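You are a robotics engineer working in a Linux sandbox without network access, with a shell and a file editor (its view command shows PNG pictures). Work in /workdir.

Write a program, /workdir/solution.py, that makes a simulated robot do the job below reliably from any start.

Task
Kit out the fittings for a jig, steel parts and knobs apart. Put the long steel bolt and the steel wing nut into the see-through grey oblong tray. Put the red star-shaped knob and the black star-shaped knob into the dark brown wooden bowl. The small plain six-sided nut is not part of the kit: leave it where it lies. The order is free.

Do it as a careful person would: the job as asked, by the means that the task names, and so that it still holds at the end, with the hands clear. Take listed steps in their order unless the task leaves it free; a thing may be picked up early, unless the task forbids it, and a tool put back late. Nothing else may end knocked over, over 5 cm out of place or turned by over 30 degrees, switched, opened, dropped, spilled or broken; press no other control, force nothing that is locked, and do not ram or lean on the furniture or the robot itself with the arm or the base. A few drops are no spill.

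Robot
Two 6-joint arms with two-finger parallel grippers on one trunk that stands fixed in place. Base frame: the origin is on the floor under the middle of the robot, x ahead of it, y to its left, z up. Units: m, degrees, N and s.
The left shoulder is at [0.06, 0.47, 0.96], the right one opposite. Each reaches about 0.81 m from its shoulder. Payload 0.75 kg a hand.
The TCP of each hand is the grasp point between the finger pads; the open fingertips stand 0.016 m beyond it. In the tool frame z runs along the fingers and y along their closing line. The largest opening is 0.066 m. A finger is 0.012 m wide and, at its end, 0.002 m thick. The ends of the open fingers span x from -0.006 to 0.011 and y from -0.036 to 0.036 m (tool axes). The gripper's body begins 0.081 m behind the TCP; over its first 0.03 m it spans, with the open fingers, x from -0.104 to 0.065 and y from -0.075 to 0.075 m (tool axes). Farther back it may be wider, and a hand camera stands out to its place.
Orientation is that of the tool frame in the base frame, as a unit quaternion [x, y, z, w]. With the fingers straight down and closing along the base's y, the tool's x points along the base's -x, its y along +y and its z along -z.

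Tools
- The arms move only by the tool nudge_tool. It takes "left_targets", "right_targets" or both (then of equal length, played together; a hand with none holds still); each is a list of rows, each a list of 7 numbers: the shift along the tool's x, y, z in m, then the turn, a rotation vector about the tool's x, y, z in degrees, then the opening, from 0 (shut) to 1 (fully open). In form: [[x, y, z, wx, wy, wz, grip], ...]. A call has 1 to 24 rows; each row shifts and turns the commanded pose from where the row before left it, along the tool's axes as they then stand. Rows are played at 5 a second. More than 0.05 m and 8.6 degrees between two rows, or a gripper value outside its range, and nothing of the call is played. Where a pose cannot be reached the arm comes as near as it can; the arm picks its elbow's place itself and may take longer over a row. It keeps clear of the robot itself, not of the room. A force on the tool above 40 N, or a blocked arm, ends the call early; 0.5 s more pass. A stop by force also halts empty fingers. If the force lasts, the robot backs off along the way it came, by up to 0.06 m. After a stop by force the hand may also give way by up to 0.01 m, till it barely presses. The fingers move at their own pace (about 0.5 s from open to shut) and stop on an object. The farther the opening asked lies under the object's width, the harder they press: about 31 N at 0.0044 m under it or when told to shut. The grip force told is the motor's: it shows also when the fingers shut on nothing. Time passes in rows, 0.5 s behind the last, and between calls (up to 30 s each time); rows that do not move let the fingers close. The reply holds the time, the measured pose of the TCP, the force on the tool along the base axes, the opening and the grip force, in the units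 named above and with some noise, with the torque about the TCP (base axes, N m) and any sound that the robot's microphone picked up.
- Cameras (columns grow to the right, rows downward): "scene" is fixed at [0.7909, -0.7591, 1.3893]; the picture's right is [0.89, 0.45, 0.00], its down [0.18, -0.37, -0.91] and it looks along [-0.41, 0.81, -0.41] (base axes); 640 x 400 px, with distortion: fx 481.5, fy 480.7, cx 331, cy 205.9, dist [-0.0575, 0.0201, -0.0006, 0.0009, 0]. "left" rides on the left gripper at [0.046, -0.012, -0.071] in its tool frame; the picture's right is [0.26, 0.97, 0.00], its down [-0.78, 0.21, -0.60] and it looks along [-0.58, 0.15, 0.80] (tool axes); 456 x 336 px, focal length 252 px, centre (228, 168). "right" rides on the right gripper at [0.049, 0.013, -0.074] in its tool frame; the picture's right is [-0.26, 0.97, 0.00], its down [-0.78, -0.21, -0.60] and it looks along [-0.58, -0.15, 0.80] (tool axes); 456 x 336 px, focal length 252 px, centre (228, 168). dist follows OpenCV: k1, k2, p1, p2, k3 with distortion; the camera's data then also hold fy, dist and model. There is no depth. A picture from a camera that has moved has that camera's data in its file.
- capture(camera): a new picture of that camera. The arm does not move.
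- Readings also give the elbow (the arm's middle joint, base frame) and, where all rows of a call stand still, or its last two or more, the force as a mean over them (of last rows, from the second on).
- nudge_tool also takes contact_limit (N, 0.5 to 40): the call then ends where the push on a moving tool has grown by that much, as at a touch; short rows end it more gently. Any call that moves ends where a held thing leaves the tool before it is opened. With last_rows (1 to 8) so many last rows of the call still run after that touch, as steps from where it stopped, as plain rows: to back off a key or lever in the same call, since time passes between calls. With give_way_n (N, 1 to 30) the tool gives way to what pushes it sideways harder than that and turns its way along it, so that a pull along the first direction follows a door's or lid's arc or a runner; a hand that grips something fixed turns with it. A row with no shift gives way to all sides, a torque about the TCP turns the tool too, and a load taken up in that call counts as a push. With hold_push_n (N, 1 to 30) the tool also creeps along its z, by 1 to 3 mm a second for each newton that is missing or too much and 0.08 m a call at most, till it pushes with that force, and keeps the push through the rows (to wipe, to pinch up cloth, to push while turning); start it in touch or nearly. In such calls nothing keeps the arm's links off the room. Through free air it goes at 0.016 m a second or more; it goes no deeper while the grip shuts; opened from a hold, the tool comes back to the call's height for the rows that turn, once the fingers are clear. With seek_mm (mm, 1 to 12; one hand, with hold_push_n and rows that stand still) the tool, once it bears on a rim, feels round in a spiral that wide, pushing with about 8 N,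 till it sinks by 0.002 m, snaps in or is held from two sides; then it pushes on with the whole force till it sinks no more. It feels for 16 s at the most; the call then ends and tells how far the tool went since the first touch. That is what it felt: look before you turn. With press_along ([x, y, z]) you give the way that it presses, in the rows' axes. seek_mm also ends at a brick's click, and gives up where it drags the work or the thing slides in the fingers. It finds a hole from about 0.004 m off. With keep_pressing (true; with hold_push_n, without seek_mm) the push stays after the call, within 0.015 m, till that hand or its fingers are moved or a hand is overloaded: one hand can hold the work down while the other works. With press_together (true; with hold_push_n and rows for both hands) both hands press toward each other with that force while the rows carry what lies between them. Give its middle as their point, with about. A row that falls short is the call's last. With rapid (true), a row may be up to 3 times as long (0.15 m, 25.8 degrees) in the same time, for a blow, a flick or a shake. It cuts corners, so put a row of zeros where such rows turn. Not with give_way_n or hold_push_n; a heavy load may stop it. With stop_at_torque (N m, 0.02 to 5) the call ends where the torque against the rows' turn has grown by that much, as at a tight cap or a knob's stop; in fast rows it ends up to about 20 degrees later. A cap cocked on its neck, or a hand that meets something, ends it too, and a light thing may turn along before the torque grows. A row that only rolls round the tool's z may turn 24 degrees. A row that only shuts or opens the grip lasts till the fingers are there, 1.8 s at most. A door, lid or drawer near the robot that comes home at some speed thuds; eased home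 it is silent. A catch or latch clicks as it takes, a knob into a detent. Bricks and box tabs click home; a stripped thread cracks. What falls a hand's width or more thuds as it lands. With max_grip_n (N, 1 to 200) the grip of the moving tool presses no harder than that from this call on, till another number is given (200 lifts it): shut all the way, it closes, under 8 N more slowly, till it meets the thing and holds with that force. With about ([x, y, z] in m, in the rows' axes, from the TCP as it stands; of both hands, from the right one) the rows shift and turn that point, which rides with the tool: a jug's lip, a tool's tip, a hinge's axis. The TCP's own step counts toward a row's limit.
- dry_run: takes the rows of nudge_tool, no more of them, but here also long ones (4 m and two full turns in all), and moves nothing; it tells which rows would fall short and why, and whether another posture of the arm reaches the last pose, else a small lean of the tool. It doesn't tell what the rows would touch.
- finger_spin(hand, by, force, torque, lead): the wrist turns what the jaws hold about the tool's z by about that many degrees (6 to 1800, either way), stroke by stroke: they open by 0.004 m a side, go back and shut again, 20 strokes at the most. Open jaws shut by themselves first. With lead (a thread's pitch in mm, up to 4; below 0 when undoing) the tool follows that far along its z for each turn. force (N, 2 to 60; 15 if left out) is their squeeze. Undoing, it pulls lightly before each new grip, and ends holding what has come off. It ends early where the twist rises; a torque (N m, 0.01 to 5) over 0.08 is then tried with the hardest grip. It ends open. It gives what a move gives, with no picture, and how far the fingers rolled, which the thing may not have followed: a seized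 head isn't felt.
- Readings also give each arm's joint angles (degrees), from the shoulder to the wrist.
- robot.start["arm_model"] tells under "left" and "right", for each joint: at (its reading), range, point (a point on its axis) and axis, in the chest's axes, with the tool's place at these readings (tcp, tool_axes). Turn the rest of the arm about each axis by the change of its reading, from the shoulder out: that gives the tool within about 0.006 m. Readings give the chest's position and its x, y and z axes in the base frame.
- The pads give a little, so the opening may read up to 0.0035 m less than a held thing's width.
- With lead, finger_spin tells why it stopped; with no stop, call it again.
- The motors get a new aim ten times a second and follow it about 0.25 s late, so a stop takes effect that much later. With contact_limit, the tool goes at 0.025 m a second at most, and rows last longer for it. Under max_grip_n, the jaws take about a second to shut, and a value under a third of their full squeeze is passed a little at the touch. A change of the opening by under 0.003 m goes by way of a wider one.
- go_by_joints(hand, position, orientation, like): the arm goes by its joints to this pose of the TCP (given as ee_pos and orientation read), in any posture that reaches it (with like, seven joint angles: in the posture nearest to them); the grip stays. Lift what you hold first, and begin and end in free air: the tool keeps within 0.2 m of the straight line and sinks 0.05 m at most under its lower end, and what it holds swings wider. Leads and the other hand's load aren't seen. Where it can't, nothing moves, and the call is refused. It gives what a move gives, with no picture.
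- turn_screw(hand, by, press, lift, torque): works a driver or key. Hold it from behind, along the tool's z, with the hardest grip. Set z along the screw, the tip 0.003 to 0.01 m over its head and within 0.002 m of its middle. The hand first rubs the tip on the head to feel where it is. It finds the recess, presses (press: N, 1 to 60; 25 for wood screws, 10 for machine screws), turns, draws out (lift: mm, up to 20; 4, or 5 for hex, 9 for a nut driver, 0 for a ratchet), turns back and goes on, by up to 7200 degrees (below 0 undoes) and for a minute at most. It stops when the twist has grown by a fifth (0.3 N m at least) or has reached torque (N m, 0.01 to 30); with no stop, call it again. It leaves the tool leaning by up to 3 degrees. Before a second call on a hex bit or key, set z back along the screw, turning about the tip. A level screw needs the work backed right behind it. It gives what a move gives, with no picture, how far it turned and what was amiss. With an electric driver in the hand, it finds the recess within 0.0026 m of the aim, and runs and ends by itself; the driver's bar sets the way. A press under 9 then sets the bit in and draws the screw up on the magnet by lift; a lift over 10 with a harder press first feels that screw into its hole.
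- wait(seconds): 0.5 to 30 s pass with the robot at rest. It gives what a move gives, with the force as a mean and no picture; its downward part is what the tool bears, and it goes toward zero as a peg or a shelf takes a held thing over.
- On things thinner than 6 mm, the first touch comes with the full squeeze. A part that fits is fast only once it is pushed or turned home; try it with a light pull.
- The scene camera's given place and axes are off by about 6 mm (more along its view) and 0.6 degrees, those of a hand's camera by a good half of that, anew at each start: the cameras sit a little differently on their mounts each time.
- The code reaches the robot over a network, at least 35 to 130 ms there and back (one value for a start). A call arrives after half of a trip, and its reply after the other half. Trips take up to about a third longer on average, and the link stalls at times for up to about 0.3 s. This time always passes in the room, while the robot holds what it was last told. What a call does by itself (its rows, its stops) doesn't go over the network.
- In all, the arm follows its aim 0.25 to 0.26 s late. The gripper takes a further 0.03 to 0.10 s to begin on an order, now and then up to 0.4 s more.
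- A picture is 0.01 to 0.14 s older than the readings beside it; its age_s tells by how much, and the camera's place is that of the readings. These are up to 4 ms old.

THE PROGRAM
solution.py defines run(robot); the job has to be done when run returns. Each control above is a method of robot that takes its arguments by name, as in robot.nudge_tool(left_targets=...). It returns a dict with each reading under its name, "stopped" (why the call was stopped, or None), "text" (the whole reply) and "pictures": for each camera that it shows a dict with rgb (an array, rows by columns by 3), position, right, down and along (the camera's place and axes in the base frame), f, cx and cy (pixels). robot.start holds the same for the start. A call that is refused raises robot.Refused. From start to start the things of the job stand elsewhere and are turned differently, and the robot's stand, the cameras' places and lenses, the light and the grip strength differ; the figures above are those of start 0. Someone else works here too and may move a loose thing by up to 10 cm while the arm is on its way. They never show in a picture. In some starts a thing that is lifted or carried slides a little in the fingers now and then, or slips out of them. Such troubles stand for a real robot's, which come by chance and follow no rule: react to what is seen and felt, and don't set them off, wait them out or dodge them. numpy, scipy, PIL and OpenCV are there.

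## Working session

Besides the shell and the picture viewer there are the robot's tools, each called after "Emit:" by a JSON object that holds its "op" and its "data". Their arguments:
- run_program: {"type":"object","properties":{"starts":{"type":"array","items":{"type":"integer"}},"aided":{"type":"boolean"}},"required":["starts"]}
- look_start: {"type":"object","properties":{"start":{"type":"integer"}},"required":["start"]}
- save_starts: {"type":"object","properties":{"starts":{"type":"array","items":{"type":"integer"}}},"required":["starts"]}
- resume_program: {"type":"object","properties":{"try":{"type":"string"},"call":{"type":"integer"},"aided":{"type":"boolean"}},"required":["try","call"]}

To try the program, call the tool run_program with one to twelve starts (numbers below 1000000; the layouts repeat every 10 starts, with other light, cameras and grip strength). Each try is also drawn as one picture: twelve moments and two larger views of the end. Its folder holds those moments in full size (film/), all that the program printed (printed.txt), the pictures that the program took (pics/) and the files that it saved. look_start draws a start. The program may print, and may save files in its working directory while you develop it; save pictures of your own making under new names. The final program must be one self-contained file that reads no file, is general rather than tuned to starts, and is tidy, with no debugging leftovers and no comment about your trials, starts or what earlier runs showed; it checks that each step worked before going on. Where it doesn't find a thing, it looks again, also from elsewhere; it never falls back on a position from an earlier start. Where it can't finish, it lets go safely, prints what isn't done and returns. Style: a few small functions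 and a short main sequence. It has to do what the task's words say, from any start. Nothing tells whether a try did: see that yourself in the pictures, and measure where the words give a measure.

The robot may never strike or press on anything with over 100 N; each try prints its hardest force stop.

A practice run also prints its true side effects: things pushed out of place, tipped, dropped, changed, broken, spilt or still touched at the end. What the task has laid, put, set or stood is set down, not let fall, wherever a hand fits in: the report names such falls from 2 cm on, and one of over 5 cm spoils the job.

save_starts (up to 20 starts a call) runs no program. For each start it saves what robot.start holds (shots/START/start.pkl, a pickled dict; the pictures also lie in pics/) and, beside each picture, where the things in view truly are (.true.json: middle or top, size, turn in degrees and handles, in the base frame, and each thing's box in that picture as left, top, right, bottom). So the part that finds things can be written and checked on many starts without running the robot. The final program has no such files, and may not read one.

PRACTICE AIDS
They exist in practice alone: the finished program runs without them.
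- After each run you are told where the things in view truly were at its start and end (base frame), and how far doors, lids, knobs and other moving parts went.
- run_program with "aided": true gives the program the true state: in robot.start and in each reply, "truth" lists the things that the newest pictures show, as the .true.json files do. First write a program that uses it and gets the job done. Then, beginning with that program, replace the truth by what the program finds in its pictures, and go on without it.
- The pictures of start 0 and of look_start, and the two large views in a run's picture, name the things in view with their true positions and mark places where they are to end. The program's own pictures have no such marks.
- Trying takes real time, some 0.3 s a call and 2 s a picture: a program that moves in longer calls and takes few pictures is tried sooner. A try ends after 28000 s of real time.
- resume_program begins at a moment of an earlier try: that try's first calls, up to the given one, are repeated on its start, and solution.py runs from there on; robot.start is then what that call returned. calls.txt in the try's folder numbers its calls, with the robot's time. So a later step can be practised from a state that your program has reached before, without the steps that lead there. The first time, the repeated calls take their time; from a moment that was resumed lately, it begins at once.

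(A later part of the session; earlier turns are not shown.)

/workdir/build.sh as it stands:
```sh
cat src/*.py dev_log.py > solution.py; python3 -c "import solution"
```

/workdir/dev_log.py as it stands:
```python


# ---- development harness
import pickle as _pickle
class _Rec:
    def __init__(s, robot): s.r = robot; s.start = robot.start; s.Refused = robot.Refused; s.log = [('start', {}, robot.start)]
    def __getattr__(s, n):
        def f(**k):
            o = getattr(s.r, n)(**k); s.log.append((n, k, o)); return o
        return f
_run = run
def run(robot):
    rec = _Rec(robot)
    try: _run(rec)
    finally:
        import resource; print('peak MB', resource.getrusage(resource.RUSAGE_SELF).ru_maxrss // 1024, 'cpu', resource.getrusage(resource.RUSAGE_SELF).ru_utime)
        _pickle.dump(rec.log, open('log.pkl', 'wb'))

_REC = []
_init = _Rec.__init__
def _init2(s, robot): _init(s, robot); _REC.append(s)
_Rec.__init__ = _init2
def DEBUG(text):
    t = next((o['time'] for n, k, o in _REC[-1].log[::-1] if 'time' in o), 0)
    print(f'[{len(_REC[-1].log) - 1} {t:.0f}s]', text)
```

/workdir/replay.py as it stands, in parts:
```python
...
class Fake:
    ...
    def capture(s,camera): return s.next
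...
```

View /workdir/runs/015_start52/film.png

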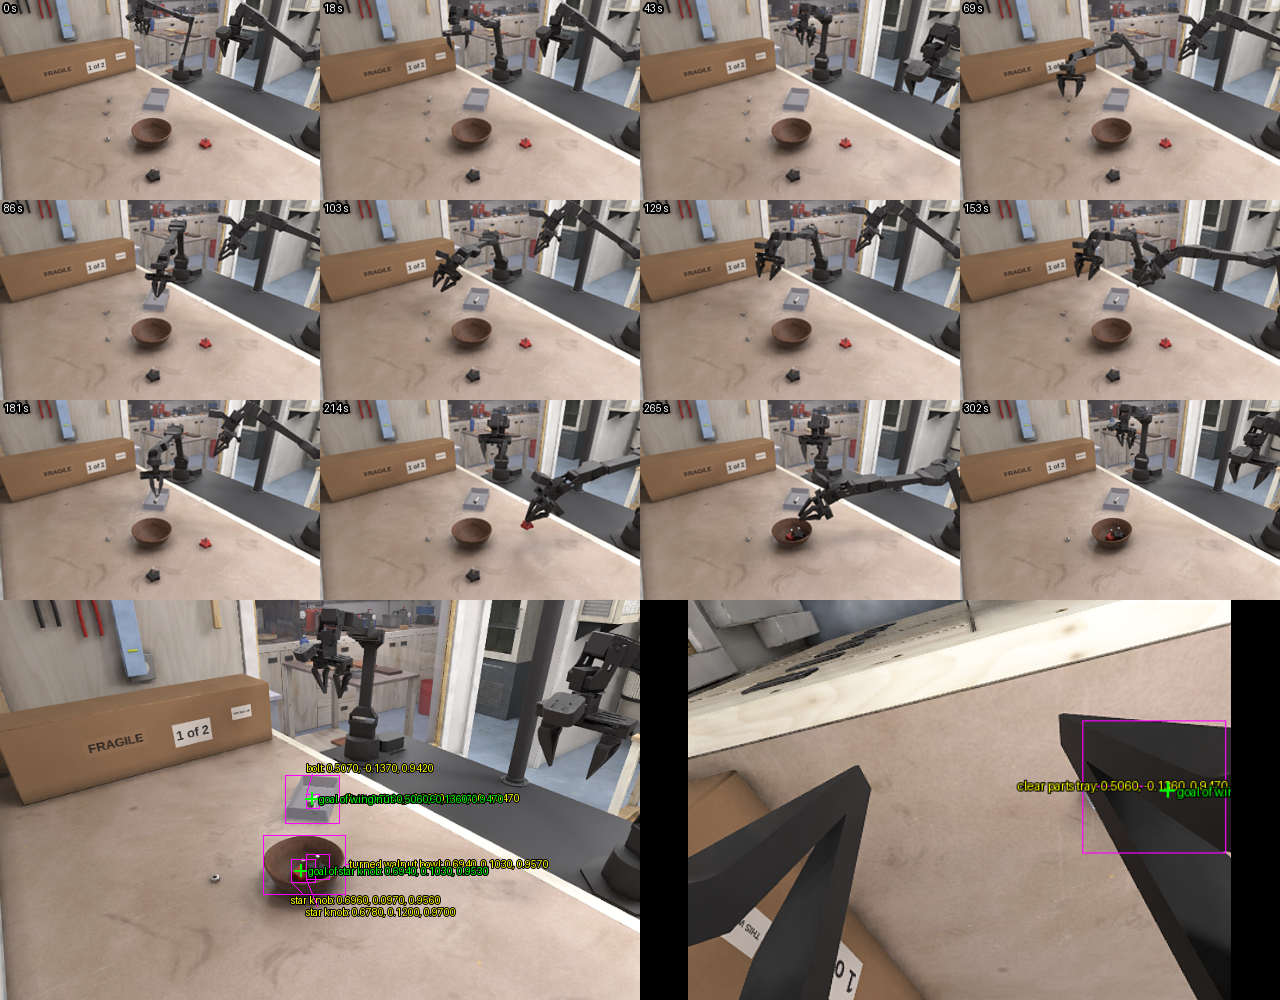

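```bash
cd /workdir; cat > mm.py <<'E'
import sys,cv2,numpy as np
ims=[]
for s in sys.argv[2:]:
    d,ps=s.split(':')
    for p in ps.split(','):
        import glob; f=glob.glob(f'runs/{d}/pics/{int(p):03d}_*.png')[0]
        ims.append(cv2.putText(cv2.imread(f),f'{d[-2:]}:{p}',(5,18),0,.6,(0,0,255),2))
while len(ims)%4: ims.append(ims[0]*0)
cv2.imwrite(f'v/{sys.argv[1]}.png',np.vstack([np.hstack(ims[i:i+4]) for i in range(0,len(ims),4)]))
E
python3 mm.py a 015_start52:94,96,99,101,123,126,128,131,153,157,163,266 015_start51:190,185,195,198
```

```text
(no output)
```

View /workdir/v/a.png

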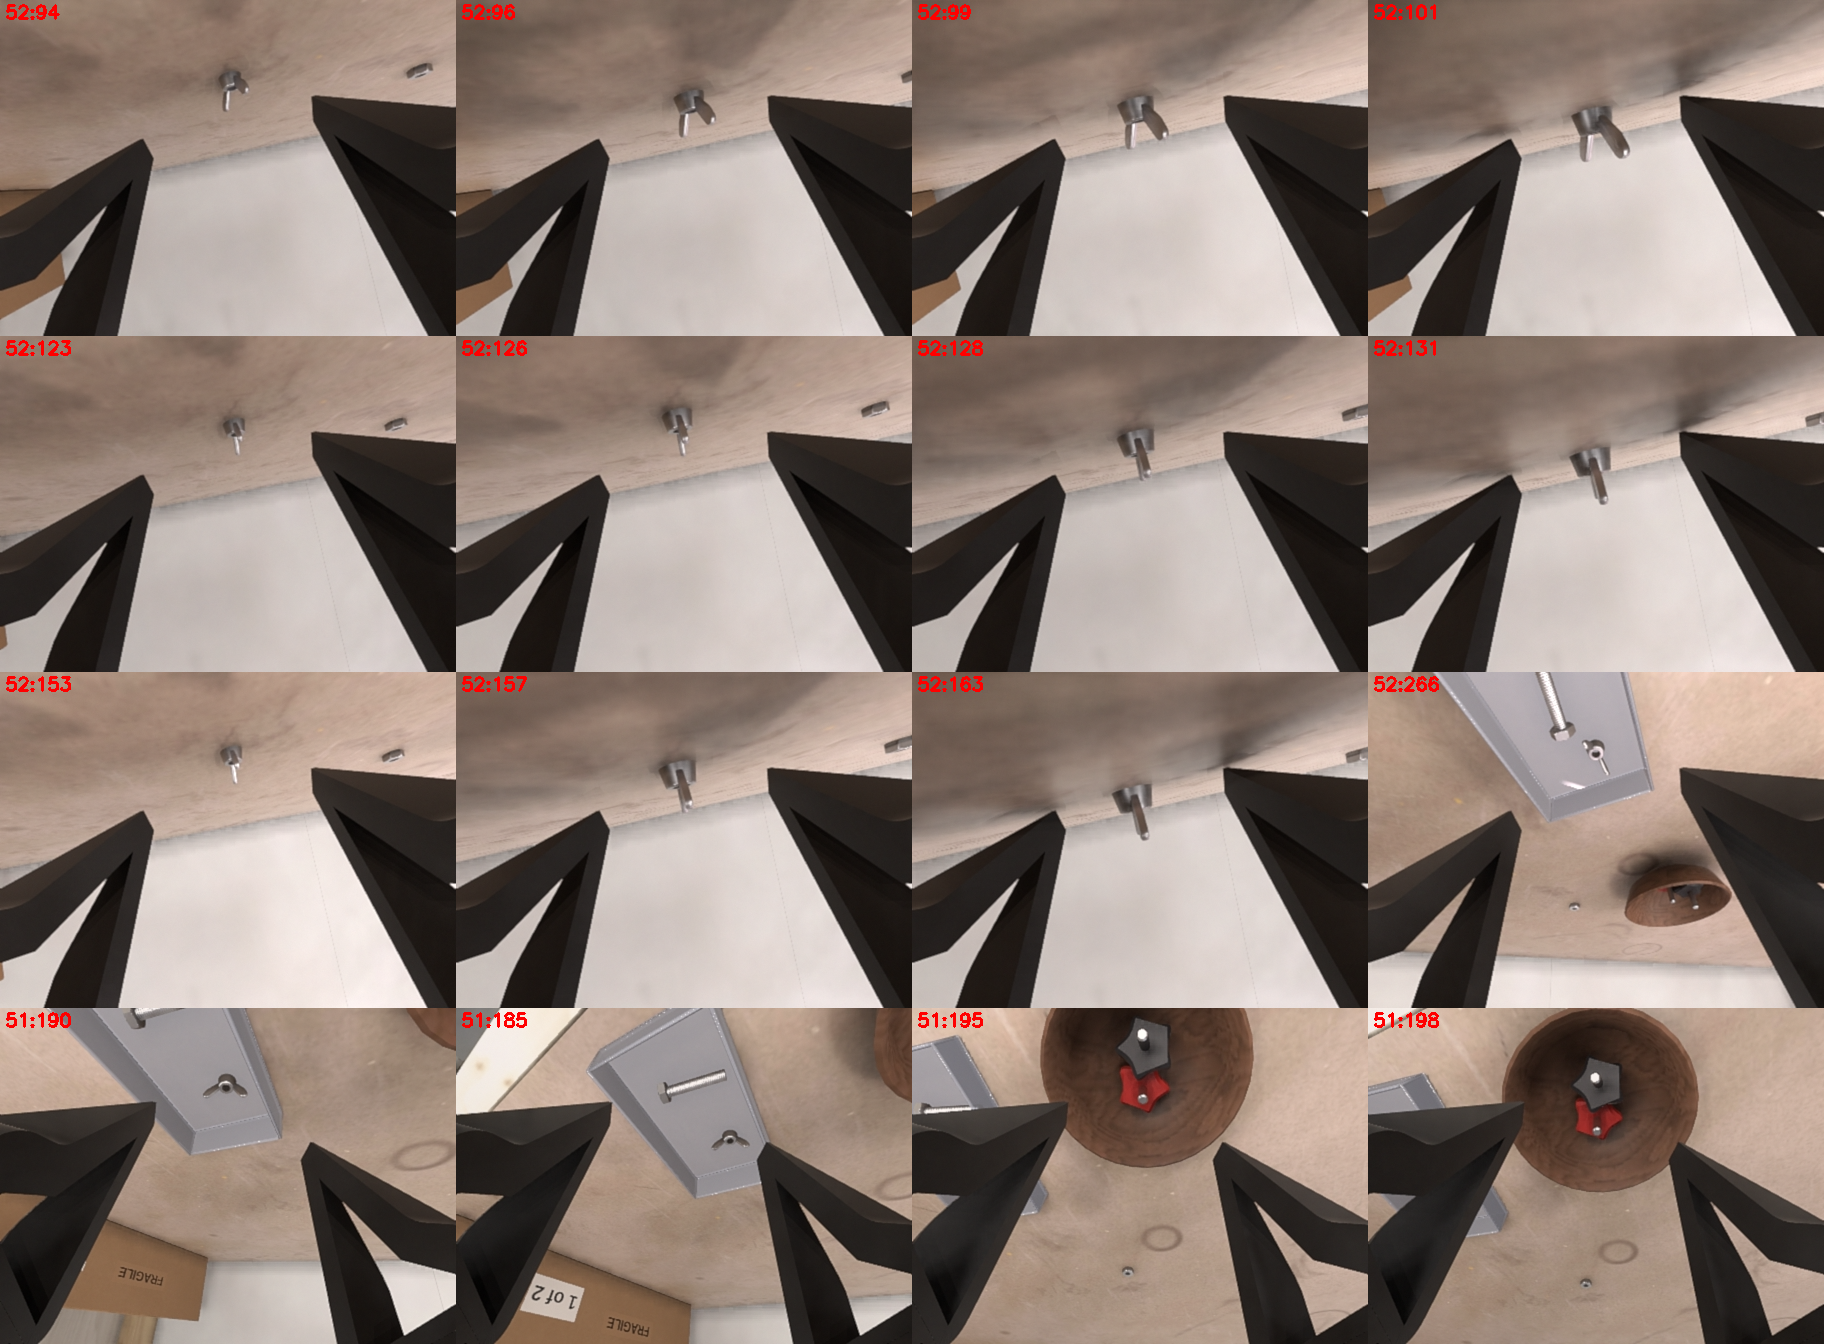

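```bash
cd /workdir; cp solution.py final_v1.py; cat > solution.py <<'E'
import numpy as np
def run(robot):
    s=robot.start
    print([t for t in s.get('truth',[]) if 'wing' in str(t)])
    r=robot.nudge_tool(right_targets=[[0]*6+[1]])
    print(r['text'][:900])
    r=robot.nudge_tool(right_targets=[[0]*6+[0]]*3)
    print(r['right_opening'],r['right_grasp_force'],r['right_ee_pos'],r['stopped'])
    c=robot.capture(camera='right'); print([t for t in c.get('truth',[]) if 'wing' in str(t)])
    r=robot.nudge_tool(right_targets=[[0]*6+[0]]*5)
    print(r['right_opening'],r['right_grasp_force'],r['right_ee_pos'])
    robot.capture(camera='right'); robot.capture(camera='scene')
E
```

```text
(no output)
```

Emit:
{"op": "resume_program", "data": {"try": "015_start52", "call": 110, "aided": true}}

```text
start 52: the program ran to its end; ended at 145 s after 6 calls; force stops 0; side effects: wing nut is still touched; picture: runs/016_start52/film.png
truly, at the start (base frame, m): bolt middle [0.69, -0.302, 0.939], turned -125.0 degrees; clear parts tray middle [0.507, -0.135, 0.947], turned 134.0 degrees; wing nut middle [0.762, -0.178, 0.94], turned 154.0 degrees; star knob middle [0.557, 0.244, 0.95], turned -26.0 degrees; turned walnut bowl middle [0.695, 0.103, 0.957], turned -14.0 degrees; star knob middle [0.793, 0.255, 0.95], turned 40.0 degrees
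truly, at the end (base frame, m): bolt middle [0.511, -0.145, 0.941], turned -147.0 degrees; clear parts tray middle [0.507, -0.135, 0.947], turned 134.0 degrees; wing nut middle [0.764, -0.182, 0.94], turned -173.0 degrees; star knob middle [0.557, 0.244, 0.95], turned -26.0 degrees; turned walnut bowl middle [0.695, 0.103, 0.957], turned -14.0 degrees; star knob middle [0.793, 0.255, 0.95], turned 40.0 degrees; nut middle [0.832, 0.0, 0.934], turned 180.0 degrees
truly, parts that move: end chest top drawer slides from 0 (shut) to 420 (open) mm: 0 at the start, 0 to 0 on the way, 0 at the end; end chest second drawer slides from 0 (shut) to 420 (open) mm: 0 at the start, 0 to 0 on the way, 0 at the end
[{'name': 'wing nut', 'centre': [0.764, -0.18, 0.94], 'size': [0.038, 0.012, 0.019], 'yaw': 170.0, 'tilt': 0, 'foot_top_z': [0.93, 0.949]}]
time: 141.4
left_ee_pos: [0.343, 0.0651, 1.1971]
left_orientation: [0.446, 0.868, -0.072, 0.208]
left_wrist_force: [-2.5, 5.3, -2.4]
left_mean force: [-3.04, 4.62, -2.39]
left_moment: [-0.05, -0.09, -0.03]
left_opening: 0.0659
left_grasp_force: 0.0
left_joint angles: [56.8, 18.3, 0.0, 41.3, -4.4, 95.4, 0.9]
left_elbow: [0.143, 0.3438, 1.2267]
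right_ee_pos: [0.7616, -0.1782, 0.9527]
right_orientation: [-0.12, 0.849, 0.084, 0.508]
right_wrist_force: [34.3, 16.0, 0.0]
right_mean force: [35.03, 17.07, 0.05]
right_moment: [-0.12, 0.36, -0.09]
right_opening: 0.0657
right_grasp_force: 0.0
right_joint angles: [24.1, 57.6, 0.0, 36.9, -14.5, 24.3, 17.7]
right_elbow: [0.3184, -0.3532, 1.0701]
right joints allow a turn about the tool's z of: [160.0, -190.0]
chest position: [-0.0001, -0.0, 0.96]
chest axes: [[1.0, 0.0, 0.0], [0.0, 1.0, 0.0], [0.0, 0.0, 1.0]]
0.011 32.6 [0.7609, -0.1783, 0.953] None
[{'name': 'wing nut', 'centre': [0.764, -0.182, 0.94], 'size': [0.038, 0.012, 0.019], 'yaw': -173.0, 'tilt': 0, 'foot_top_z': [0.93, 0.949]}]
0.011 32.9 [0.7609, -0.1786, 0.9533]
```

```bash
cd /workdir; cat > solution.py <<'E'
import numpy as np
def run(robot):
    s=robot.start
    print([t for t in s.get('truth',[]) if 'wing' in str(t)])
    print({k:v for k,v in s.items() if k.startswith('right_') or k=='stopped'})
    c=robot.capture(camera='right')
    r=robot.nudge_tool(right_targets=[[0]*6+[0]]*3)
    print(r['right_opening'],r['right_grasp_force'],r['right_ee_pos'],r['right_wrist_force'],r['stopped'])
    c=robot.capture(camera='right'); print([t for t in c.get('truth',[]) if 'wing' in str(t)])
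E
```

```text
(no output)
```

Emit:
{"op": "resume_program", "data": {"try": "015_start52", "call": 111, "aided": true}}

```text
start 52: the program ran to its end; ended at 144 s after 3 calls; force stops 0; side effects: wing nut is still touched; picture: runs/017_start52/film.png
truly, at the start (base frame, m): bolt middle [0.69, -0.302, 0.939], turned -125.0 degrees; clear parts tray middle [0.507, -0.135, 0.947], turned 134.0 degrees; wing nut middle [0.762, -0.178, 0.94], turned 154.0 degrees; star knob middle [0.557, 0.244, 0.95], turned -26.0 degrees; turned walnut bowl middle [0.695, 0.103, 0.957], turned -14.0 degrees; star knob middle [0.793, 0.255, 0.95], turned 40.0 degrees
truly, at the end (base frame, m): bolt middle [0.511, -0.145, 0.941], turned -147.0 degrees; clear parts tray middle [0.507, -0.135, 0.947], turned 134.0 degrees; wing nut middle [0.764, -0.182, 0.94], turned -173.0 degrees; star knob middle [0.557, 0.244, 0.95], turned -26.0 degrees; turned walnut bowl middle [0.695, 0.103, 0.957], turned -14.0 degrees; star knob middle [0.793, 0.255, 0.95], turned 40.0 degrees; nut middle [0.832, 0.0, 0.934], turned 180.0 degrees
[{'name': 'wing nut', 'centre': [0.764, -0.182, 0.94], 'size': [0.038, 0.012, 0.019], 'yaw': -173.0, 'tilt': 0, 'foot_top_z': [0.93, 0.95]}]
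{'stopped': None, 'right_ee_pos': [0.761, -0.1785, 0.953], 'right_orientation': [-0.12, 0.849, 0.084, 0.507], 'right_wrist_force': [-3.3, -1.2, -0.4], 'right_mean force': [1.66, 0.1, -1.6], 'right_moment': [0.25, -0.36, 0.12], 'right_opening': 0.0114, 'right_grasp_force': 32.7, 'right_joint angles': [24.1, 57.5, 0.0, 37.0, -14.5, 24.6, 17.7], 'right_elbow': [0.3198, -0.3529, 1.0724]}
0.0114 32.7 [0.7611, -0.1785, 0.9534] [6.4, 2.8, -1.0] None
[{'name': 'wing nut', 'centre': [0.764, -0.182, 0.94], 'size': [0.038, 0.012, 0.019], 'yaw': -173.0, 'tilt': 0, 'foot_top_z': [0.931, 0.95]}]
```

Emit:
{"op": "resume_program", "data": {"try": "015_start52", "call": 85, "aided": true}}

```text
start 52: the program ran to its end; ended at 113 s after 3 calls; force stops 0; side effects: wing nut is still touched; picture: runs/018_start52/film.png
truly, at the start (base frame, m): bolt middle [0.69, -0.302, 0.939], turned -125.0 degrees; clear parts tray middle [0.507, -0.135, 0.947], turned 134.0 degrees; wing nut middle [0.762, -0.178, 0.94], turned 154.0 degrees; star knob middle [0.557, 0.244, 0.95], turned -26.0 degrees; turned walnut bowl middle [0.695, 0.103, 0.957], turned -14.0 degrees; star knob middle [0.793, 0.255, 0.95], turned 40.0 degrees
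truly, at the end (base frame, m): bolt middle [0.511, -0.145, 0.941], turned -147.0 degrees; clear parts tray middle [0.507, -0.135, 0.947], turned 134.0 degrees; wing nut middle [0.764, -0.179, 0.94], turned 166.0 degrees; star knob middle [0.557, 0.244, 0.95], turned -26.0 degrees; turned walnut bowl middle [0.695, 0.103, 0.957], turned -14.0 degrees; star knob middle [0.793, 0.255, 0.95], turned 40.0 degrees; nut middle [0.832, 0.0, 0.934], turned 180.0 degrees
truly, parts that move: end chest top drawer slides from 0 (shut) to 420 (open) mm: 0 at the start, 0 to 0 on the way, 0 at the end; end chest second drawer slides from 0 (shut) to 420 (open) mm: 0 at the start, 0 to 0 on the way, 0 at the end
[{'name': 'wing nut', 'centre': [0.764, -0.179, 0.941], 'size': [0.038, 0.012, 0.019], 'yaw': 166.0, 'tilt': 1, 'foot_top_z': [0.931, 0.95]}]
{'stopped': None, 'right_ee_pos': [0.7483, -0.1753, 0.954], 'right_orientation': [-0.053, 0.855, 0.049, 0.514], 'right_wrist_force': [-3.9, 0.5, 2.7], 'right_mean force': [-11.12, -5.43, 2.59], 'right_moment': [-0.25, 0.28, -0.28], 'right_opening': 0.0131, 'right_grasp_force': 32.7, 'right_joint angles': [27.5, 55.5, 0.0, 40.9, -37.0, 27.7, 44.6], 'right_elbow': [0.3088, -0.3399, 1.0824]}
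0.013 33.2 [0.7483, -0.1754, 0.9536] [-2.6, -1.0, 2.9] None
[{'name': 'wing nut', 'centre': [0.764, -0.179, 0.94], 'size': [0.038, 0.012, 0.019], 'yaw': 166.0, 'tilt': 1, 'foot_top_z': [0.931, 0.95]}]
```

```bash
cd /workdir; sh build.sh; awk '{if(p!=""){printf "%s:%.1f ",$1,$2-p}; p=$2}' runs/015_start52/calls.txt | cut -c1-1500; echo; head -3 runs/015_start52/calls.txt; cat runs/017_start52/calls.txt | tail -6;  cat runs/018_start52/calls.txt | tail -6
```

```text
2:0.0 3:2.2 4:0.0 5:3.2 6:0.0 7:3.7 8:0.1 9:1.9 10:0.0 11:2.0 12:0.0 13:1.8 14:0.0 15:2.7 16:0.0 17:1.6 18:2.6 19:0.0 20:2.4 21:0.0 22:3.2 23:0.1 24:3.7 25:0.0 26:1.9 27:0.0 28:2.0 29:0.1 30:1.8 31:0.0 32:2.6 33:0.1 34:1.7 35:11.9 36:1.0 37:1.0 38:1.2 39:3.4 40:0.9 41:1.0 42:0.0 43:0.1 44:2.4 45:0.0 46:1.9 47:0.0 48:1.3 49:1.2 50:0.9 51:1.0 52:0.9 53:0.1 54:1.6 55:2.5 56:0.9 57:3.4 58:1.1 59:0.1 60:1.8 61:1.1 62:0.1 63:1.4 64:1.5 65:1.4 66:1.3 67:1.0 68:1.8 69:0.9 70:0.1 71:1.9 72:1.0 73:1.2 74:2.3 75:1.0 76:1.2 77:0.0 78:0.1 79:2.1 80:0.0 81:1.3 82:0.0 83:1.4 84:0.0 85:1.7 86:1.4 87:2.5 88:1.0 89:1.5 90:2.3 91:1.0 92:0.9 93:1.8 94:0.9 95:0.1 96:3.2 97:0.9 98:1.2 99:1.1 100:1.4 101:1.0 102:0.0 103:0.1 104:2.5 105:0.1 106:1.5 107:0.0 108:1.3 109:1.1 110:0.1 111:0.9 112:1.1 113:2.2 114:1.3 115:1.2 116:2.2 117:0.9 118:1.0 119:1.8 120:0.9 121:0.0 122:3.3 123:1.0 124:1.1 125:1.2 126:1.4 127:0.9 128:0.1 129:0.0 130:2.6 131:0.1 132:1.3 133:0.0 134:1.1 135:1.1 136:1.0 137:0.9 138:0.1 139:1.7 140:2.3 141:3.2 142:0.9 143:1.4 144:0.0 145:1.6 146:1.2 147:0.0 148:1.4 149:1.6 150:1.3 151:1.4 152:1.2 153:1.0 154:1.7 155:1.0 156:0.0 157:2.9 158:0.9 159:1.2 160:2.7 161:1.0 162:0.0 163:0.1 164:2.0 165:0.0 166:2.0 167:0.0 168:1.6 169:0.0 170:1.7 171:3.4 172:2.5 173:1.0 174:0.0 175:1.0 176:1.4 177:1.1 178:1.2 179:1.1 180:0.1 181:1.4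 182:1.1 183:1.4 184:1.3 185:1.0 186:1.4 187:0.9 188:0.1 189:1.9 190:1.2 191:2.0 192:0.9 193:1.2 194:0.0 195:0.1 196:2.3 197:0.1 198:1.4 199:0.1 200:1.4 201:0.9 202:0

1 3.0 s nudge_tool
2 3.0 s capture
3 5.2 s nudge_tool
109 140.6 s nudge_tool
110 140.6 s capture
111 142.7 s nudge_tool
112 142.8 s capture
113 143.9 s nudge_tool
114 144.0 s capture
83 109.9 s nudge_tool
84 110.0 s capture
85 111.7 s nudge_tool
86 111.7 s capture
87 112.9 s nudge_tool
88 112.9 s capture
```

Emit:
{"op": "run_program", "data": {"starts": [52,50,48], "aided": true}}

```text
start 52: the program ran to its end; ended at 264 s after 205 calls; force stops 0; side effects: none; picture: runs/019_start52/film.png
truly, at the start (base frame, m): bolt middle [0.69, -0.302, 0.939], turned -125.0 degrees; clear parts tray middle [0.507, -0.135, 0.947], turned 134.0 degrees; wing nut middle [0.762, -0.178, 0.94], turned 154.0 degrees; star knob middle [0.557, 0.244, 0.95], turned -26.0 degrees; turned walnut bowl middle [0.695, 0.103, 0.957], turned -14.0 degrees; star knob middle [0.793, 0.255, 0.95], turned 40.0 degrees
truly, at the end (base frame, m): bolt middle [0.503, -0.157, 0.942], turned -166.0 degrees; clear parts tray middle [0.507, -0.135, 0.947], turned 134.0 degrees; wing nut middle [0.821, -0.13, 0.935], turned 64.0 degrees; star knob middle [0.694, 0.109, 0.956], turned -28.0 degrees; turned walnut bowl middle [0.695, 0.103, 0.957], turned -14.0 degrees; star knob middle [0.677, 0.087, 0.969], turned 41.0 degrees
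truly, parts that move: end chest top drawer slides from 0 (shut) to 420 (open) mm: 0 at the start, 0 to 0 on the way, 0 at the end; end chest second drawer slides from 0 (shut) to 420 (open) mm: 0 at the start, 0 to 0 on the way, 0 at the end
y left [0.54 0.05 1.1 ] gap 0.176
[189 234s]   cand wing nut 1 [ 0.824 -0.15   4.287  0.   ] 0.86/1.0
[189 234s]   cand bolt 0 [0.797 0.116 3.914 0.   ] 0.35/0.7
wing nut: neither hand can get at it
[189 234s]   way left [0.54 0.05 1.1 ] gap 0.176
[190 234s]   cand wing nut 1 [ 0.824 -0.151  4.337  0.   ] 0.84/1.0
[190 234s]   cand bolt 0 [0.795 0.115 3.877 0.   ] 0.34/0.7
wing nut: neither hand can get at it
[190 234s]   way left [0.54 0.05 1.1 ] gap 0.176
[191 234s]   cand wing nut 1 [ 0.824 -0.151  4.289  0.   ] 0.86/1.0
[191 234s]   cand bolt 0 [0.796 0.115 3.889 0.   ] 0.38/0.7
wing nut: neither hand can get at it
[191 234s]   way left [0.54 0.05 1.1 ] gap 0.176
[192 234s]   cand wing nut 1 [ 0.824 -0.151  4.287  0.   ] 0.87/1.0
[192 234s]   cand bolt 0 [0.808 0.126 0.997 0.   ] 0.34/0.9
[192 234s]   cand bolt 0 [0.782 0.099 3.789 0.   ] 0.35/0.5
wing nut: neither hand can get at it
[192 234s]   way right [ 0.45 -0.09  1.18] gap 0.069
[193 247s]    go right err [ 4.3  9.2 -1.2] turn 0.8 D 0.554 F [-0.6, -2.0, -10.7] open 0.0659 
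[194 248s]    go right err [-0.5  1.2 -0.1] turn 0.1 D 0.554 F [15.3, 19.0, 14.9] open 0.0659 
[195 250s]    go left err [ 2.8 -4.4 -8.8] turn 0.8 D 0.562 F [-21.1, 11.6, -7.1] open 0.0661 
[196 251s]    go left err [ 2.9 -0.2 -0.7] turn 0.1 D 0.562 F [13.2, -8.8, -0.9] open 0.0661 
[197 251s]   follow bowl [-1.8  0.5  0.   0. ] 0.81/1.0
[197 251s]   inside red knob 0 [0.692 0.108 0.    0.01 ] 0.82/0.4 [array([ 3., 14.,  0.])]
[197 251s]   way right [ 0.45 -0.11  1.18] gap 0.169
[198 253s]    go right err [-0.5 -0.1  0.6] turn 0.3 D 0.546 F [15.4, 17.1, 13.9] open 0.0659 
[199 254s]    go left err [-0.9  2.2  1.7] turn 0.1 D 0.584 F [-23.3, 14.2, -9.6] open 0.0661 
[200 254s]   follow bowl [ 1.8 -0.9  0.   0. ] 0.80/1.0
[200 254s]   inside black knob 0 [0.701 0.064 0.    0.01 ] 0.83/1.0 [array([ 0., -2.,  0.])]
[201 258s]    go right err [-7.6 -0.   4.4] turn 1.3 D 0.475 F [10.6, 6.8, 9.8] open 0.0659 
[202 258s]    go right err [ 2.3  0.9 -4. ] turn 0.9 D 0.475 F [-10.1, -5.8, -13.3] open 0.0659 
[203 259s]    go right err [-2.4 -1.8  4.4] turn 0.8 D 0.475 F [1.3, 1.2, -6.5] open 0.0659 
[204 263s]    go left err [4.3 0.2 6.1] turn 3.5 D 0.480 F [10.2, -5.6, 7.3] open 0.0661 
[205 264s]    go left err [ 1.5  1.2 -0.2] turn 0.3 D 0.480 F [10.9, -4.3, 10.1] open 0.0661 
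The bolt is in the tray.
NOT DONE: the wing nut was not seen in the tray.
The red knob is in the bowl.
The black knob is in the bowl.
peak MB 552 cpu 42.685572

start 50: the program ran to its end; ended at 280 s after 220 calls; force stops 0; side effects: none; picture: runs/019_start50/film.png
truly, at the start (base frame, m): bolt middle [0.497, -0.342, 0.939], turned -45.0 degrees; clear parts tray middle [0.593, -0.165, 0.947], turned -107.0 degrees; wing nut middle [0.574, -0.279, 0.94], turned 99.0 degrees; star knob middle [0.459, 0.195, 0.95], turned -117.0 degrees; turned walnut bowl middle [0.522, 0.053, 0.957], turned -168.0 degrees; star knob middle [0.733, 0.203, 0.95], turned 113.0 degrees
truly, at the end (base frame, m): bolt middle [0.565, -0.154, 0.939], turned 48.0 degrees; clear parts tray middle [0.593, -0.165, 0.947], turned -107.0 degrees; wing nut middle [0.62, -0.157, 0.943], turned 31.0 degrees; star knob middle [0.531, 0.054, 0.956], turned -119.0 degrees; turned walnut bowl middle [0.522, 0.053, 0.957], turned -168.0 degrees; star knob middle [0.511, 0.033, 0.968], turned 61.0 degrees
.9] open 0.0661 
[200 253s]    go left err [ 0.8 -0.8  0.2] turn 0.1 D 0.566 F [14.8, -17.9, 15.0] open 0.0661 
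[201 256s]    go right err [ 3.4  5.9 -7.6] turn 1.2 D 0.573 F [-24.3, -15.5, -12.4] open 0.0657 
[202 257s]    go right err [2.5 0.2 0.9] turn 0.3 D 0.573 F [24.4, 17.8, 11.4] open 0.0657 
[203 257s]   follow tray [ 3.2 -1.3 -0.4  0. ] 0.93/0.9
[203 257s]   inside bolt 0 [ 0.559 -0.152  0.922  0.002] 0.54/1.0 [array([1., 1., 0.])]
[203 257s]   way left [0.4  0.06 1.17] gap 0.156
[204 259s]    go left err [-1.3  0.1 -0.1] turn 1.0 D 0.544 F [12.4, -16.1, 11.3] open 0.0661 
[205 260s]    go left err [0.1 1.4 1.5] turn 0.2 D 0.544 F [-9.5, 12.6, -9.5] open 0.0661 
[206 261s]    go right err [1.3 1.  0.8] turn 0.2 D 0.586 F [-25.6, -14.2, -12.2] open 0.0657 
[207 261s]   follow tray [-3.2  1.3  0.7  0. ] 0.96/0.5
[207 261s]   inside wing nut 0 [ 0.617 -0.152  0.525  0.002] 0.51/1.0 [array([-0., -0.,  0.])]
[207 261s]   way right [ 0.33 -0.12  1.23] gap 0.094
[208 265s]    go right err [-1.6  3.1  1.1] turn 0.5 D 0.555 F [0.0, -0.9, -10.3] open 0.0657 
[209 266s]    go right err [-0.2  2.   0. ] turn 0.2 D 0.555 F [10.5, 17.5, 16.9] open 0.0657 
[210 267s]    go left err [-0.3  0.3 -0.9] turn 1.3 D 0.576 F [-18.8, 16.2, -11.5] open 0.0661 
[211 268s]    go left err [ 0.7 -0.5 -4. ] turn 0.2 D 0.576 F [22.5, -20.0, 10.1] open 0.0661 
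[212 268s]   follow bowl [0.5 0.  0.  0. ] 0.81/1.0
[212 268s]   inside red knob 0 [0.526 0.071 0.    0.01 ] 0.82/0.9 [array([ 4., 11.,  0.])]
[212 268s]   way right [ 0.32 -0.14  1.23] gap 0.138
[213 270s]    go right err [ 0.8 -0.2  1.4] turn 0.5 D 0.541 F [10.3, 13.5, 15.5] open 0.0657 
[214 271s]    go left err [-0.  -1.8 -3.2] turn 0.8 D 0.559 F [20.2, -17.5, 8.5] open 0.0661 
[215 272s]    go left err [-0.6 -0.3  0.3] turn 0.5 D 0.559 F [18.7, -16.9, 6.6] open 0.0661 
[216 272s]   follow bowl [-0.9  0.5  0.   0. ] 0.82/0.9
[216 272s]   inside black knob 0 [0.518 0.034 0.    0.01 ] 0.81/1.0 [array([1., 0., 0.])]
[217 275s]    go right err [ 2.4 -1.1  1.4] turn 1.1 D 0.473 F [10.8, 7.1, 8.4] open 0.0657 
[218 276s]    go right err [ 1.7 -1.2 -0.1] turn 0.5 D 0.473 F [12.1, 5.2, 11.2] open 0.0657 
[219 279s]    go left err [-0.8 10.6  7.8] turn 3.7 D 0.477 F [10.4, -6.4, 8.6] open 0.0661 
[220 280s]    go left err [ 3.8 -1.9 -2. ] turn 0.5 D 0.477 F [-9.5, 5.5, -10.4] open 0.0661 
The bolt is in the tray.
The wing nut is in the tray.
The red knob is in the bowl.
The black knob is in the bowl.
peak MB 539 cpu 30.621286

start 48: the program ran to its end; ended at 236 s after 181 calls; force stops 0; side effects: none; picture: runs/019_start48/film.png
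truly, at the start (base frame, m): bolt middle [0.485, -0.358, 0.939], turned -124.0 degrees; clear parts tray middle [0.403, -0.12, 0.948], turned -120.0 degrees; wing nut middle [0.424, -0.275, 0.94], turned -156.0 degrees; star knob middle [0.368, 0.223, 0.95], turned -146.0 degrees; turned walnut bowl middle [0.533, 0.088, 0.957], turned 83.0 degrees; star knob middle [0.622, 0.282, 0.95], turned 10.0 degrees
truly, at the end (base frame, m): bolt middle [0.433, -0.138, 0.942], turned -140.0 degrees; clear parts tray middle [0.403, -0.12, 0.948], turned -120.0 degrees; wing nut middle [0.391, -0.104, 0.943], turned -132.0 degrees; star knob middle [0.539, 0.084, 0.956], turned -150.0 degrees; turned walnut bowl middle [0.534, 0.088, 0.957], turned 82.0 degrees; star knob middle [0.51, 0.101, 0.966], turned -31.0 degrees
truly, parts that move: end chest top drawer slides from 0 (shut) to 420 (open) mm: 0 at the start, 0 to 0 on the way, 0 at the end; end chest second drawer slides from 0 (shut) to 420 (open) mm: 0 at the start, 0 to 0 on the way, 0 at the end
2 211s]    go left err [-1.2 -6.2 -1.8] turn 0.7 D 0.557 F [-1.5, 3.3, -12.5] open 0.0658 
[163 212s]    go left err [-0.9 -2.5  0.4] turn 0.7 D 0.557 F [4.5, -11.8, 7.2] open 0.0658 
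[164 214s]    go right err [-1.7  2.6 -3.8] turn 1.6 D 0.575 F [-17.1, -16.0, -11.7] open 0.0655 
[165 215s]    go right err [ 0.4  0.4 -2.3] turn 0.4 D 0.575 F [20.1, 20.3, 10.2] open 0.0655 
[166 215s]   follow tray [ 0.  -1.3  0.4  0. ] 0.95/0.6
[166 215s]   inside bolt 0 [ 4.330e-01 -1.340e-01  3.852e+00  2.000e-03] 0.67/1.0 [array([-1., -0.,  0.])]
[166 215s]   way left [0.24 0.11 1.22] gap 0.129
[167 217s]    go left err [2.6 0.3 2.1] turn 0.5 D 0.527 F [7.4, -15.4, 15.3] open 0.0658 
[168 218s]    go right err [ 2.1  2.  -0.6] turn 0.4 D 0.569 F [18.0, 20.0, 10.5] open 0.0655 
[169 218s]   follow tray [-0.6  1.3  0.   0. ] 0.95/0.8
[169 218s]   inside wing nut 0 [ 0.387 -0.103  0.824  0.002] 0.61/1.0 [array([-0.,  0.,  0.])]
[169 218s]   way right [ 0.35 -0.1   1.23] gap 0.093
[170 220s]    go right err [-2.7 -2.7 -5.3] turn 1.2 D 0.573 F [3.1, 3.0, -2.4] open 0.0655 
[171 222s]    go right err [-0.3  0.4 -1.6] turn 0.5 D 0.573 F [-11.0, -14.5, -17.3] open 0.0655 
[172 224s]    go left err [ -0.2 -10.8  -7.3] turn 1.3 D 0.566 F [-20.8, 16.5, -12.6] open 0.0658 
[173 225s]    go left err [ 1.8 -0.7 -0.7] turn 0.3 D 0.566 F [22.6, -19.7, 11.2] open 0.0658 
[174 225s]   follow bowl [-0.5  0.   0.   0. ] 0.82/0.9
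[174 225s]   inside red knob 1 [0.533 0.09  2.84  0.01 ] 0.55/1.0 [array([-2.,  4., 14.])]
[174 225s]   inside red knob 0 [0.538 0.055 0.    0.01 ] 0.69/0.3 [array([  4., -31.,   0.])]
[174 225s]   way right [ 0.33 -0.09  1.23] gap 0.133
[175 227s]    go right err [ 2.7 -0.1 -0.7] turn 0.4 D 0.571 F [12.4, 17.7, 17.2] open 0.0655 
[176 228s]    go left err [0.5 2.4 0.8] turn 0.0 D 0.580 F [-21.9, 19.1, -13.9] open 0.0658 
[177 228s]   follow bowl [0.5 0.  0.  0. ] 0.80/1.0
[177 228s]   inside black knob 0 [0.517 0.095 0.    0.01 ] 0.86/1.0 [array([-1.,  0.,  0.])]
[178 232s]    go right err [-3.3  1.6  4.9] turn 1.2 D 0.474 F [9.8, 6.6, 6.0] open 0.0655 
[179 232s]    go right err [1.  0.1 0.7] turn 0.4 D 0.474 F [9.8, 7.0, 9.4] open 0.0655 
[180 235s]    go left err [ 0.8 -2.4 14.1] turn 1.7 D 0.476 F [11.6, -7.2, 10.1] open 0.0658 
[181 236s]    go left err [ 0.7 -0.7 -0.3] turn 0.2 D 0.476 F [11.5, -7.4, 12.0] open 0.0658 
The bolt is in the tray.
The wing nut is in the tray.
The red knob is in the bowl.
The black knob is in the bowl.
peak MB 525 cpu 27.700081
```

```bash
cd /workdir; grep -n "" runs/019_start52/printed.txt | sed -n '/grasp wing/,/neither/p' | head -90 | cut -c1-170; grep -v "    go \|   way " runs/019_start50/printed.txt | sed -n 8,45p | cut -c1-150;  grep -v "    go \|   way " runs/019_start48/printed.txt | sed -n 8,25p | cut -c1-150
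```

```text
63:[68 94s]  grasp wing nut right margin 3 tilt 60 heading 6 yaw -26 open 0.066 D 0.589
64:[68 94s]   way left [0.33 0.05 1.21] gap 0.149
65:[69 96s]    go left err [ 0.  -2.2  0.5] turn 1.0 D 0.585 F [-11.0, 16.1, -18.5] open 0.0659 
66:[70 97s]    go left err [-0.2  0.3  0.4] turn 0.1 D 0.585 F [8.9, -14.7, 9.7] open 0.0659 
67:[72 100s]    go right err [-1.4 -5.8 10.9] turn 1.6 D 0.564 F [-22.3, -13.5, -5.2] open 0.0657 
68:[73 101s]    go right err [-0.4  0.   1.4] turn 0.4 D 0.564 F [-23.4, -13.1, -7.1] open 0.0657 
69:[74 102s]    go right err [0.8 0.1 1.6] turn 0.4 D 0.552 F [4.8, 4.4, 6.5] open 0.0657 
70:[75 102s]   follow tray [ 5.1  1.3 -0.7  0. ] 0.91/1.0
71:[76 102s]   follow wing nut [-3.8 -1.   2.9  0. ] 0.79/1.0
72:[77 104s]    go right err [ 1.8 -0.4 -2. ] turn 0.6 D 0.567 F [-22.6, -12.5, 0.3] open 0.0657 
73:[78 104s]   follow wing nut [-1.4  0.  -1.4  0. ] 0.77/1.0
74:[79 106s]    go right err [ 0.5 -0.8 -0.3] turn 0.1 D 0.577 F [-23.6, -13.5, 1.0] open 0.0657 
75:[80 106s]   follow wing nut [-1.  0.  0.  0.] 0.69/0.8
76:[81 107s]    go right err [ 1.7 -0.7  0.7] turn 0.3 D 0.583 F [-25.5, -14.9, 1.0] open 0.0657 
77:[82 108s]    go right err [-0.1 -2.  -0.9] turn 0.2 D 0.583 F [18.8, 11.1, -3.7] open 0.0657 
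78:[83 109s]    go right err [-0.4 -1.7 -0.7] turn 0.5 D 0.583 F [-22.2, -15.1, 1.1] open 0.0657 
79:[84 110s]    go right err [-0.3  0.3  0.2] turn 0.2 D 0.583 F [-20.6, -13.5, 1.9] open 0.0657 
80:[85 110s]   follow wing nut [0.5 0.5 1.4 0. ] 0.62/0.5
81:[86 112s]  gripped wing nut 0.0001 25.7 at [ 7.2  0.1 11.4]
82:wing nut: the grip missed it
83:[88 116s]    go right err [ 0.3  2.3 -6.1] turn 1.2 D 0.585 F [32.9, 19.1, 3.0] open 0.0178 
84:[89 117s]    go right err [ 0.8  0.9 -6. ] turn 0.6 D 0.585 F [32.9, 19.1, 3.1] open 0.0178 
85:[90 118s]    go right err [-2.1 -0.1 -0.4] turn 0.6 D 0.585 F [3.1, 2.5, -5.0] open 0.0178 
86:[91 120s]   way left [0.5  0.02 1.1 ] gap 0.169
87:[92 122s]    go left err [ 0.3  6.3 24.8] turn 3.2 D 0.547 F [1.6, -3.3, 7.2] open 0.0659 
88:[93 123s]    go left err [ 1.6  0.5 -1.6] turn 0.8 D 0.547 F [2.2, -1.7, 5.3] open 0.0659 
89:[94 124s]    go left err [ 0.1 -0.6 -0.2] turn 0.3 D 0.547 F [-11.8, 13.0, -6.6] open 0.0659 
90:[95 125s]    go right err [-4.6  3.7  4.4] turn 1.5 D 0.564 F [21.0, 11.0, 4.7] open 0.0659 
91:[96 126s]    go right err [ 0.2 -0.9 -4.4] turn 0.7 D 0.564 F [-24.0, -9.4, -10.1] open 0.0659 
92:[97 126s]   cand wing nut 1 [ 0.825 -0.151  4.264  0.   ] 0.85/1.0
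93:wing nut: neither hand can get at it
[34 44s]   cand wing nut 0 [ 0.575 -0.274  1.795  0.   ] 0.65/3.0
[34 44s]  grasp bolt right margin 3 tilt 22 heading -37 yaw 317 open 0.066 D 0.447
[42 63s]   follow tray [ 6.4  0.  -3.9  0. ] 0.92/1.0
bolt: the tray is not where it was
[42 63s]  grasp bolt right margin 3 tilt 22 heading -37 yaw 317 open 0.066 D 0.447
[44 65s]   follow tray [ 0.  -1.3  0.4  0. ] 0.92/1.0
[45 65s]   follow bolt [ 3.1  0.  -3.6  0. ] 0.63/1.0
[47 67s]   follow bolt [0.  0.4 0.7 0. ] 0.59/1.0
[49 69s]   follow bolt [0. 0. 0. 0.] 0.54/1.0
[55 74s]   follow bolt [-0.9  0.4  0.7  0. ] 0.52/1.0
[56 76s]  gripped bolt 0.0084 33.3 at [ 6.4  0.6 10.8]
[56 76s]  release cost 6.0 tilt 20 load [-0.034  0.011  0.012] bottom 0.004 D 0.559 back 0.000 wide 0.004
bolt: it slipped out of the fingers
[66 90s]   cand bolt 0 [ 0.525 -0.306  5.186  0.   ] 0.70/1.0
[66 90s]  grasp bolt right margin 3 tilt 22 heading -56 yaw 297 open 0.066 D 0.508
[72 98s]   follow tray [-0.6  0.   0.   0. ] 0.92/1.0
[73 98s]   follow bolt [ 3.5  1.8 -4.3  0. ] 0.64/1.0
[75 101s]   follow bolt [0. 0. 0. 0.] 0.59/1.0
[77 102s]   follow bolt [ 0.  -0.4  0.   0. ] 0.53/1.0
[79 104s]   follow bolt [0. 0. 0. 0.] 0.55/1.0
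[80 106s]  gripped bolt 0.0081 32.9 at [ 4.5 -0.6 11. ]
[80 106s]  release cost 6.1 tilt 20 load [-0.034  0.011  0.012] bottom 0.004 D 0.557 back 0.000 wide 0.004
[85 116s]   follow tray [ 0.  -1.3  0.   0. ] 0.95/0.9
[88 118s]   follow tray [ 0.  -1.3  0.   0. ] 0.96/0.7
[98 130s]   follow tray [-3.9 -0.6  2.9  0. ] 0.94/0.9
[98 130s]   inside bolt 0 [ 0.559 -0.152  0.91   0.002] 0.55/1.0 [array([-1., -0.,  2.])]
[98 130s]  grasp wing nut right margin 3 tilt 22 heading 96 yaw 103 open 0.066 D 0.562
[103 136s]   follow tray [ 5.1  0.  -1.4  0. ] 0.91/1.0
[104 136s]   follow wing nut [-1.4 -1.4 -2.9  0. ] 0.78/1.0
[106 139s]   follow wing nut [ 0.  -0.5  0.   0. ] 0.77/1.0
[108 141s]   follow wing nut [ 0.5 -0.5  0.   0. ] 0.77/1.0
[110 142s]   follow wing nut [ 0.  -0.5  0.   0. ] 0.64/1.0
[111 144s]  gripped wing nut 0.0117 33.4 at [ 5.3  0.1 13.4]
[111 144s]  release cost 6.8 tilt 28 load [0.02  0.007 0.013] bottom 0.004 D 0.565 back 0.000 wide 0.001
[117 153s]   follow tray [ 2.6  0.  -3.6  0. ] 0.93/0.9
[120 156s]   follow tray [ 3.9 -2.6 -2.9  0. ] 0.95/0.7
[130 166s]   follow tray [-2.6  1.3  0.4  0. ] 0.95/0.5
[130 166s]   inside wing nut 0 [ 0.618 -0.152  0.498  0.002] 0.52/1.0 [array([6., 1., 2.])]
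[34 45s]   cand wing nut 0 [ 0.42  -0.275  0.424  0.   ] 0.71/2.7
[34 45s]  grasp bolt right margin 3 tilt 10 heading 55 yaw 238 open 0.066 D 0.453
[40 61s]   follow tray [-1.3 -1.9  1.1  0. ] 0.93/1.0
[41 61s]   follow bolt [ 0.  -1.8  0.7  0. ] 0.77/1.0
[43 64s]   follow bolt [0. 0. 0. 0.] 0.75/1.0
[45 66s]   follow bolt [ 0.   0.  -0.7  0. ] 0.69/1.0
[47 67s]   follow bolt [-0.4  0.   0.7  0. ] 0.71/1.0
[48 70s]  gripped bolt 0.0084 33.0 at [ 4.6  1.  11.3]
[48 70s]  release cost 5.9 tilt 12 load [ 0.031 -0.019  0.012] bottom 0.004 D 0.495 back 0.000 wide 0.004
[53 77s]   follow tray [ 0.6 -2.6  1.4  0. ] 0.93/1.0
[56 80s]   follow tray [ 3.9 -5.1  0.   0. ] 0.96/0.8
[65 90s]   follow tray [-0.6 -0.6  2.9  0. ] 0.96/0.7
[65 90s]   inside bolt 0 [ 4.340e-01 -1.340e-01  3.865e+00  2.000e-03] 0.66/1.0 [array([3., 1., 2.])]
[65 90s]  grasp wing nut right margin 3 tilt 10 heading 23 yaw 24 open 0.066 D 0.418
[71 97s]   follow tray [-1.3  0.  -1.1  0. ] 0.93/1.0
[72 97s]   follow wing nut [0.5 0.5 1.4 0. ] 0.80/1.0
[74 100s]   follow wing nut [-0.5  0.   0.   0. ] 0.77/1.0
[76 102s]   follow wing nut [0. 0. 0. 0.] 0.75/1.0
```

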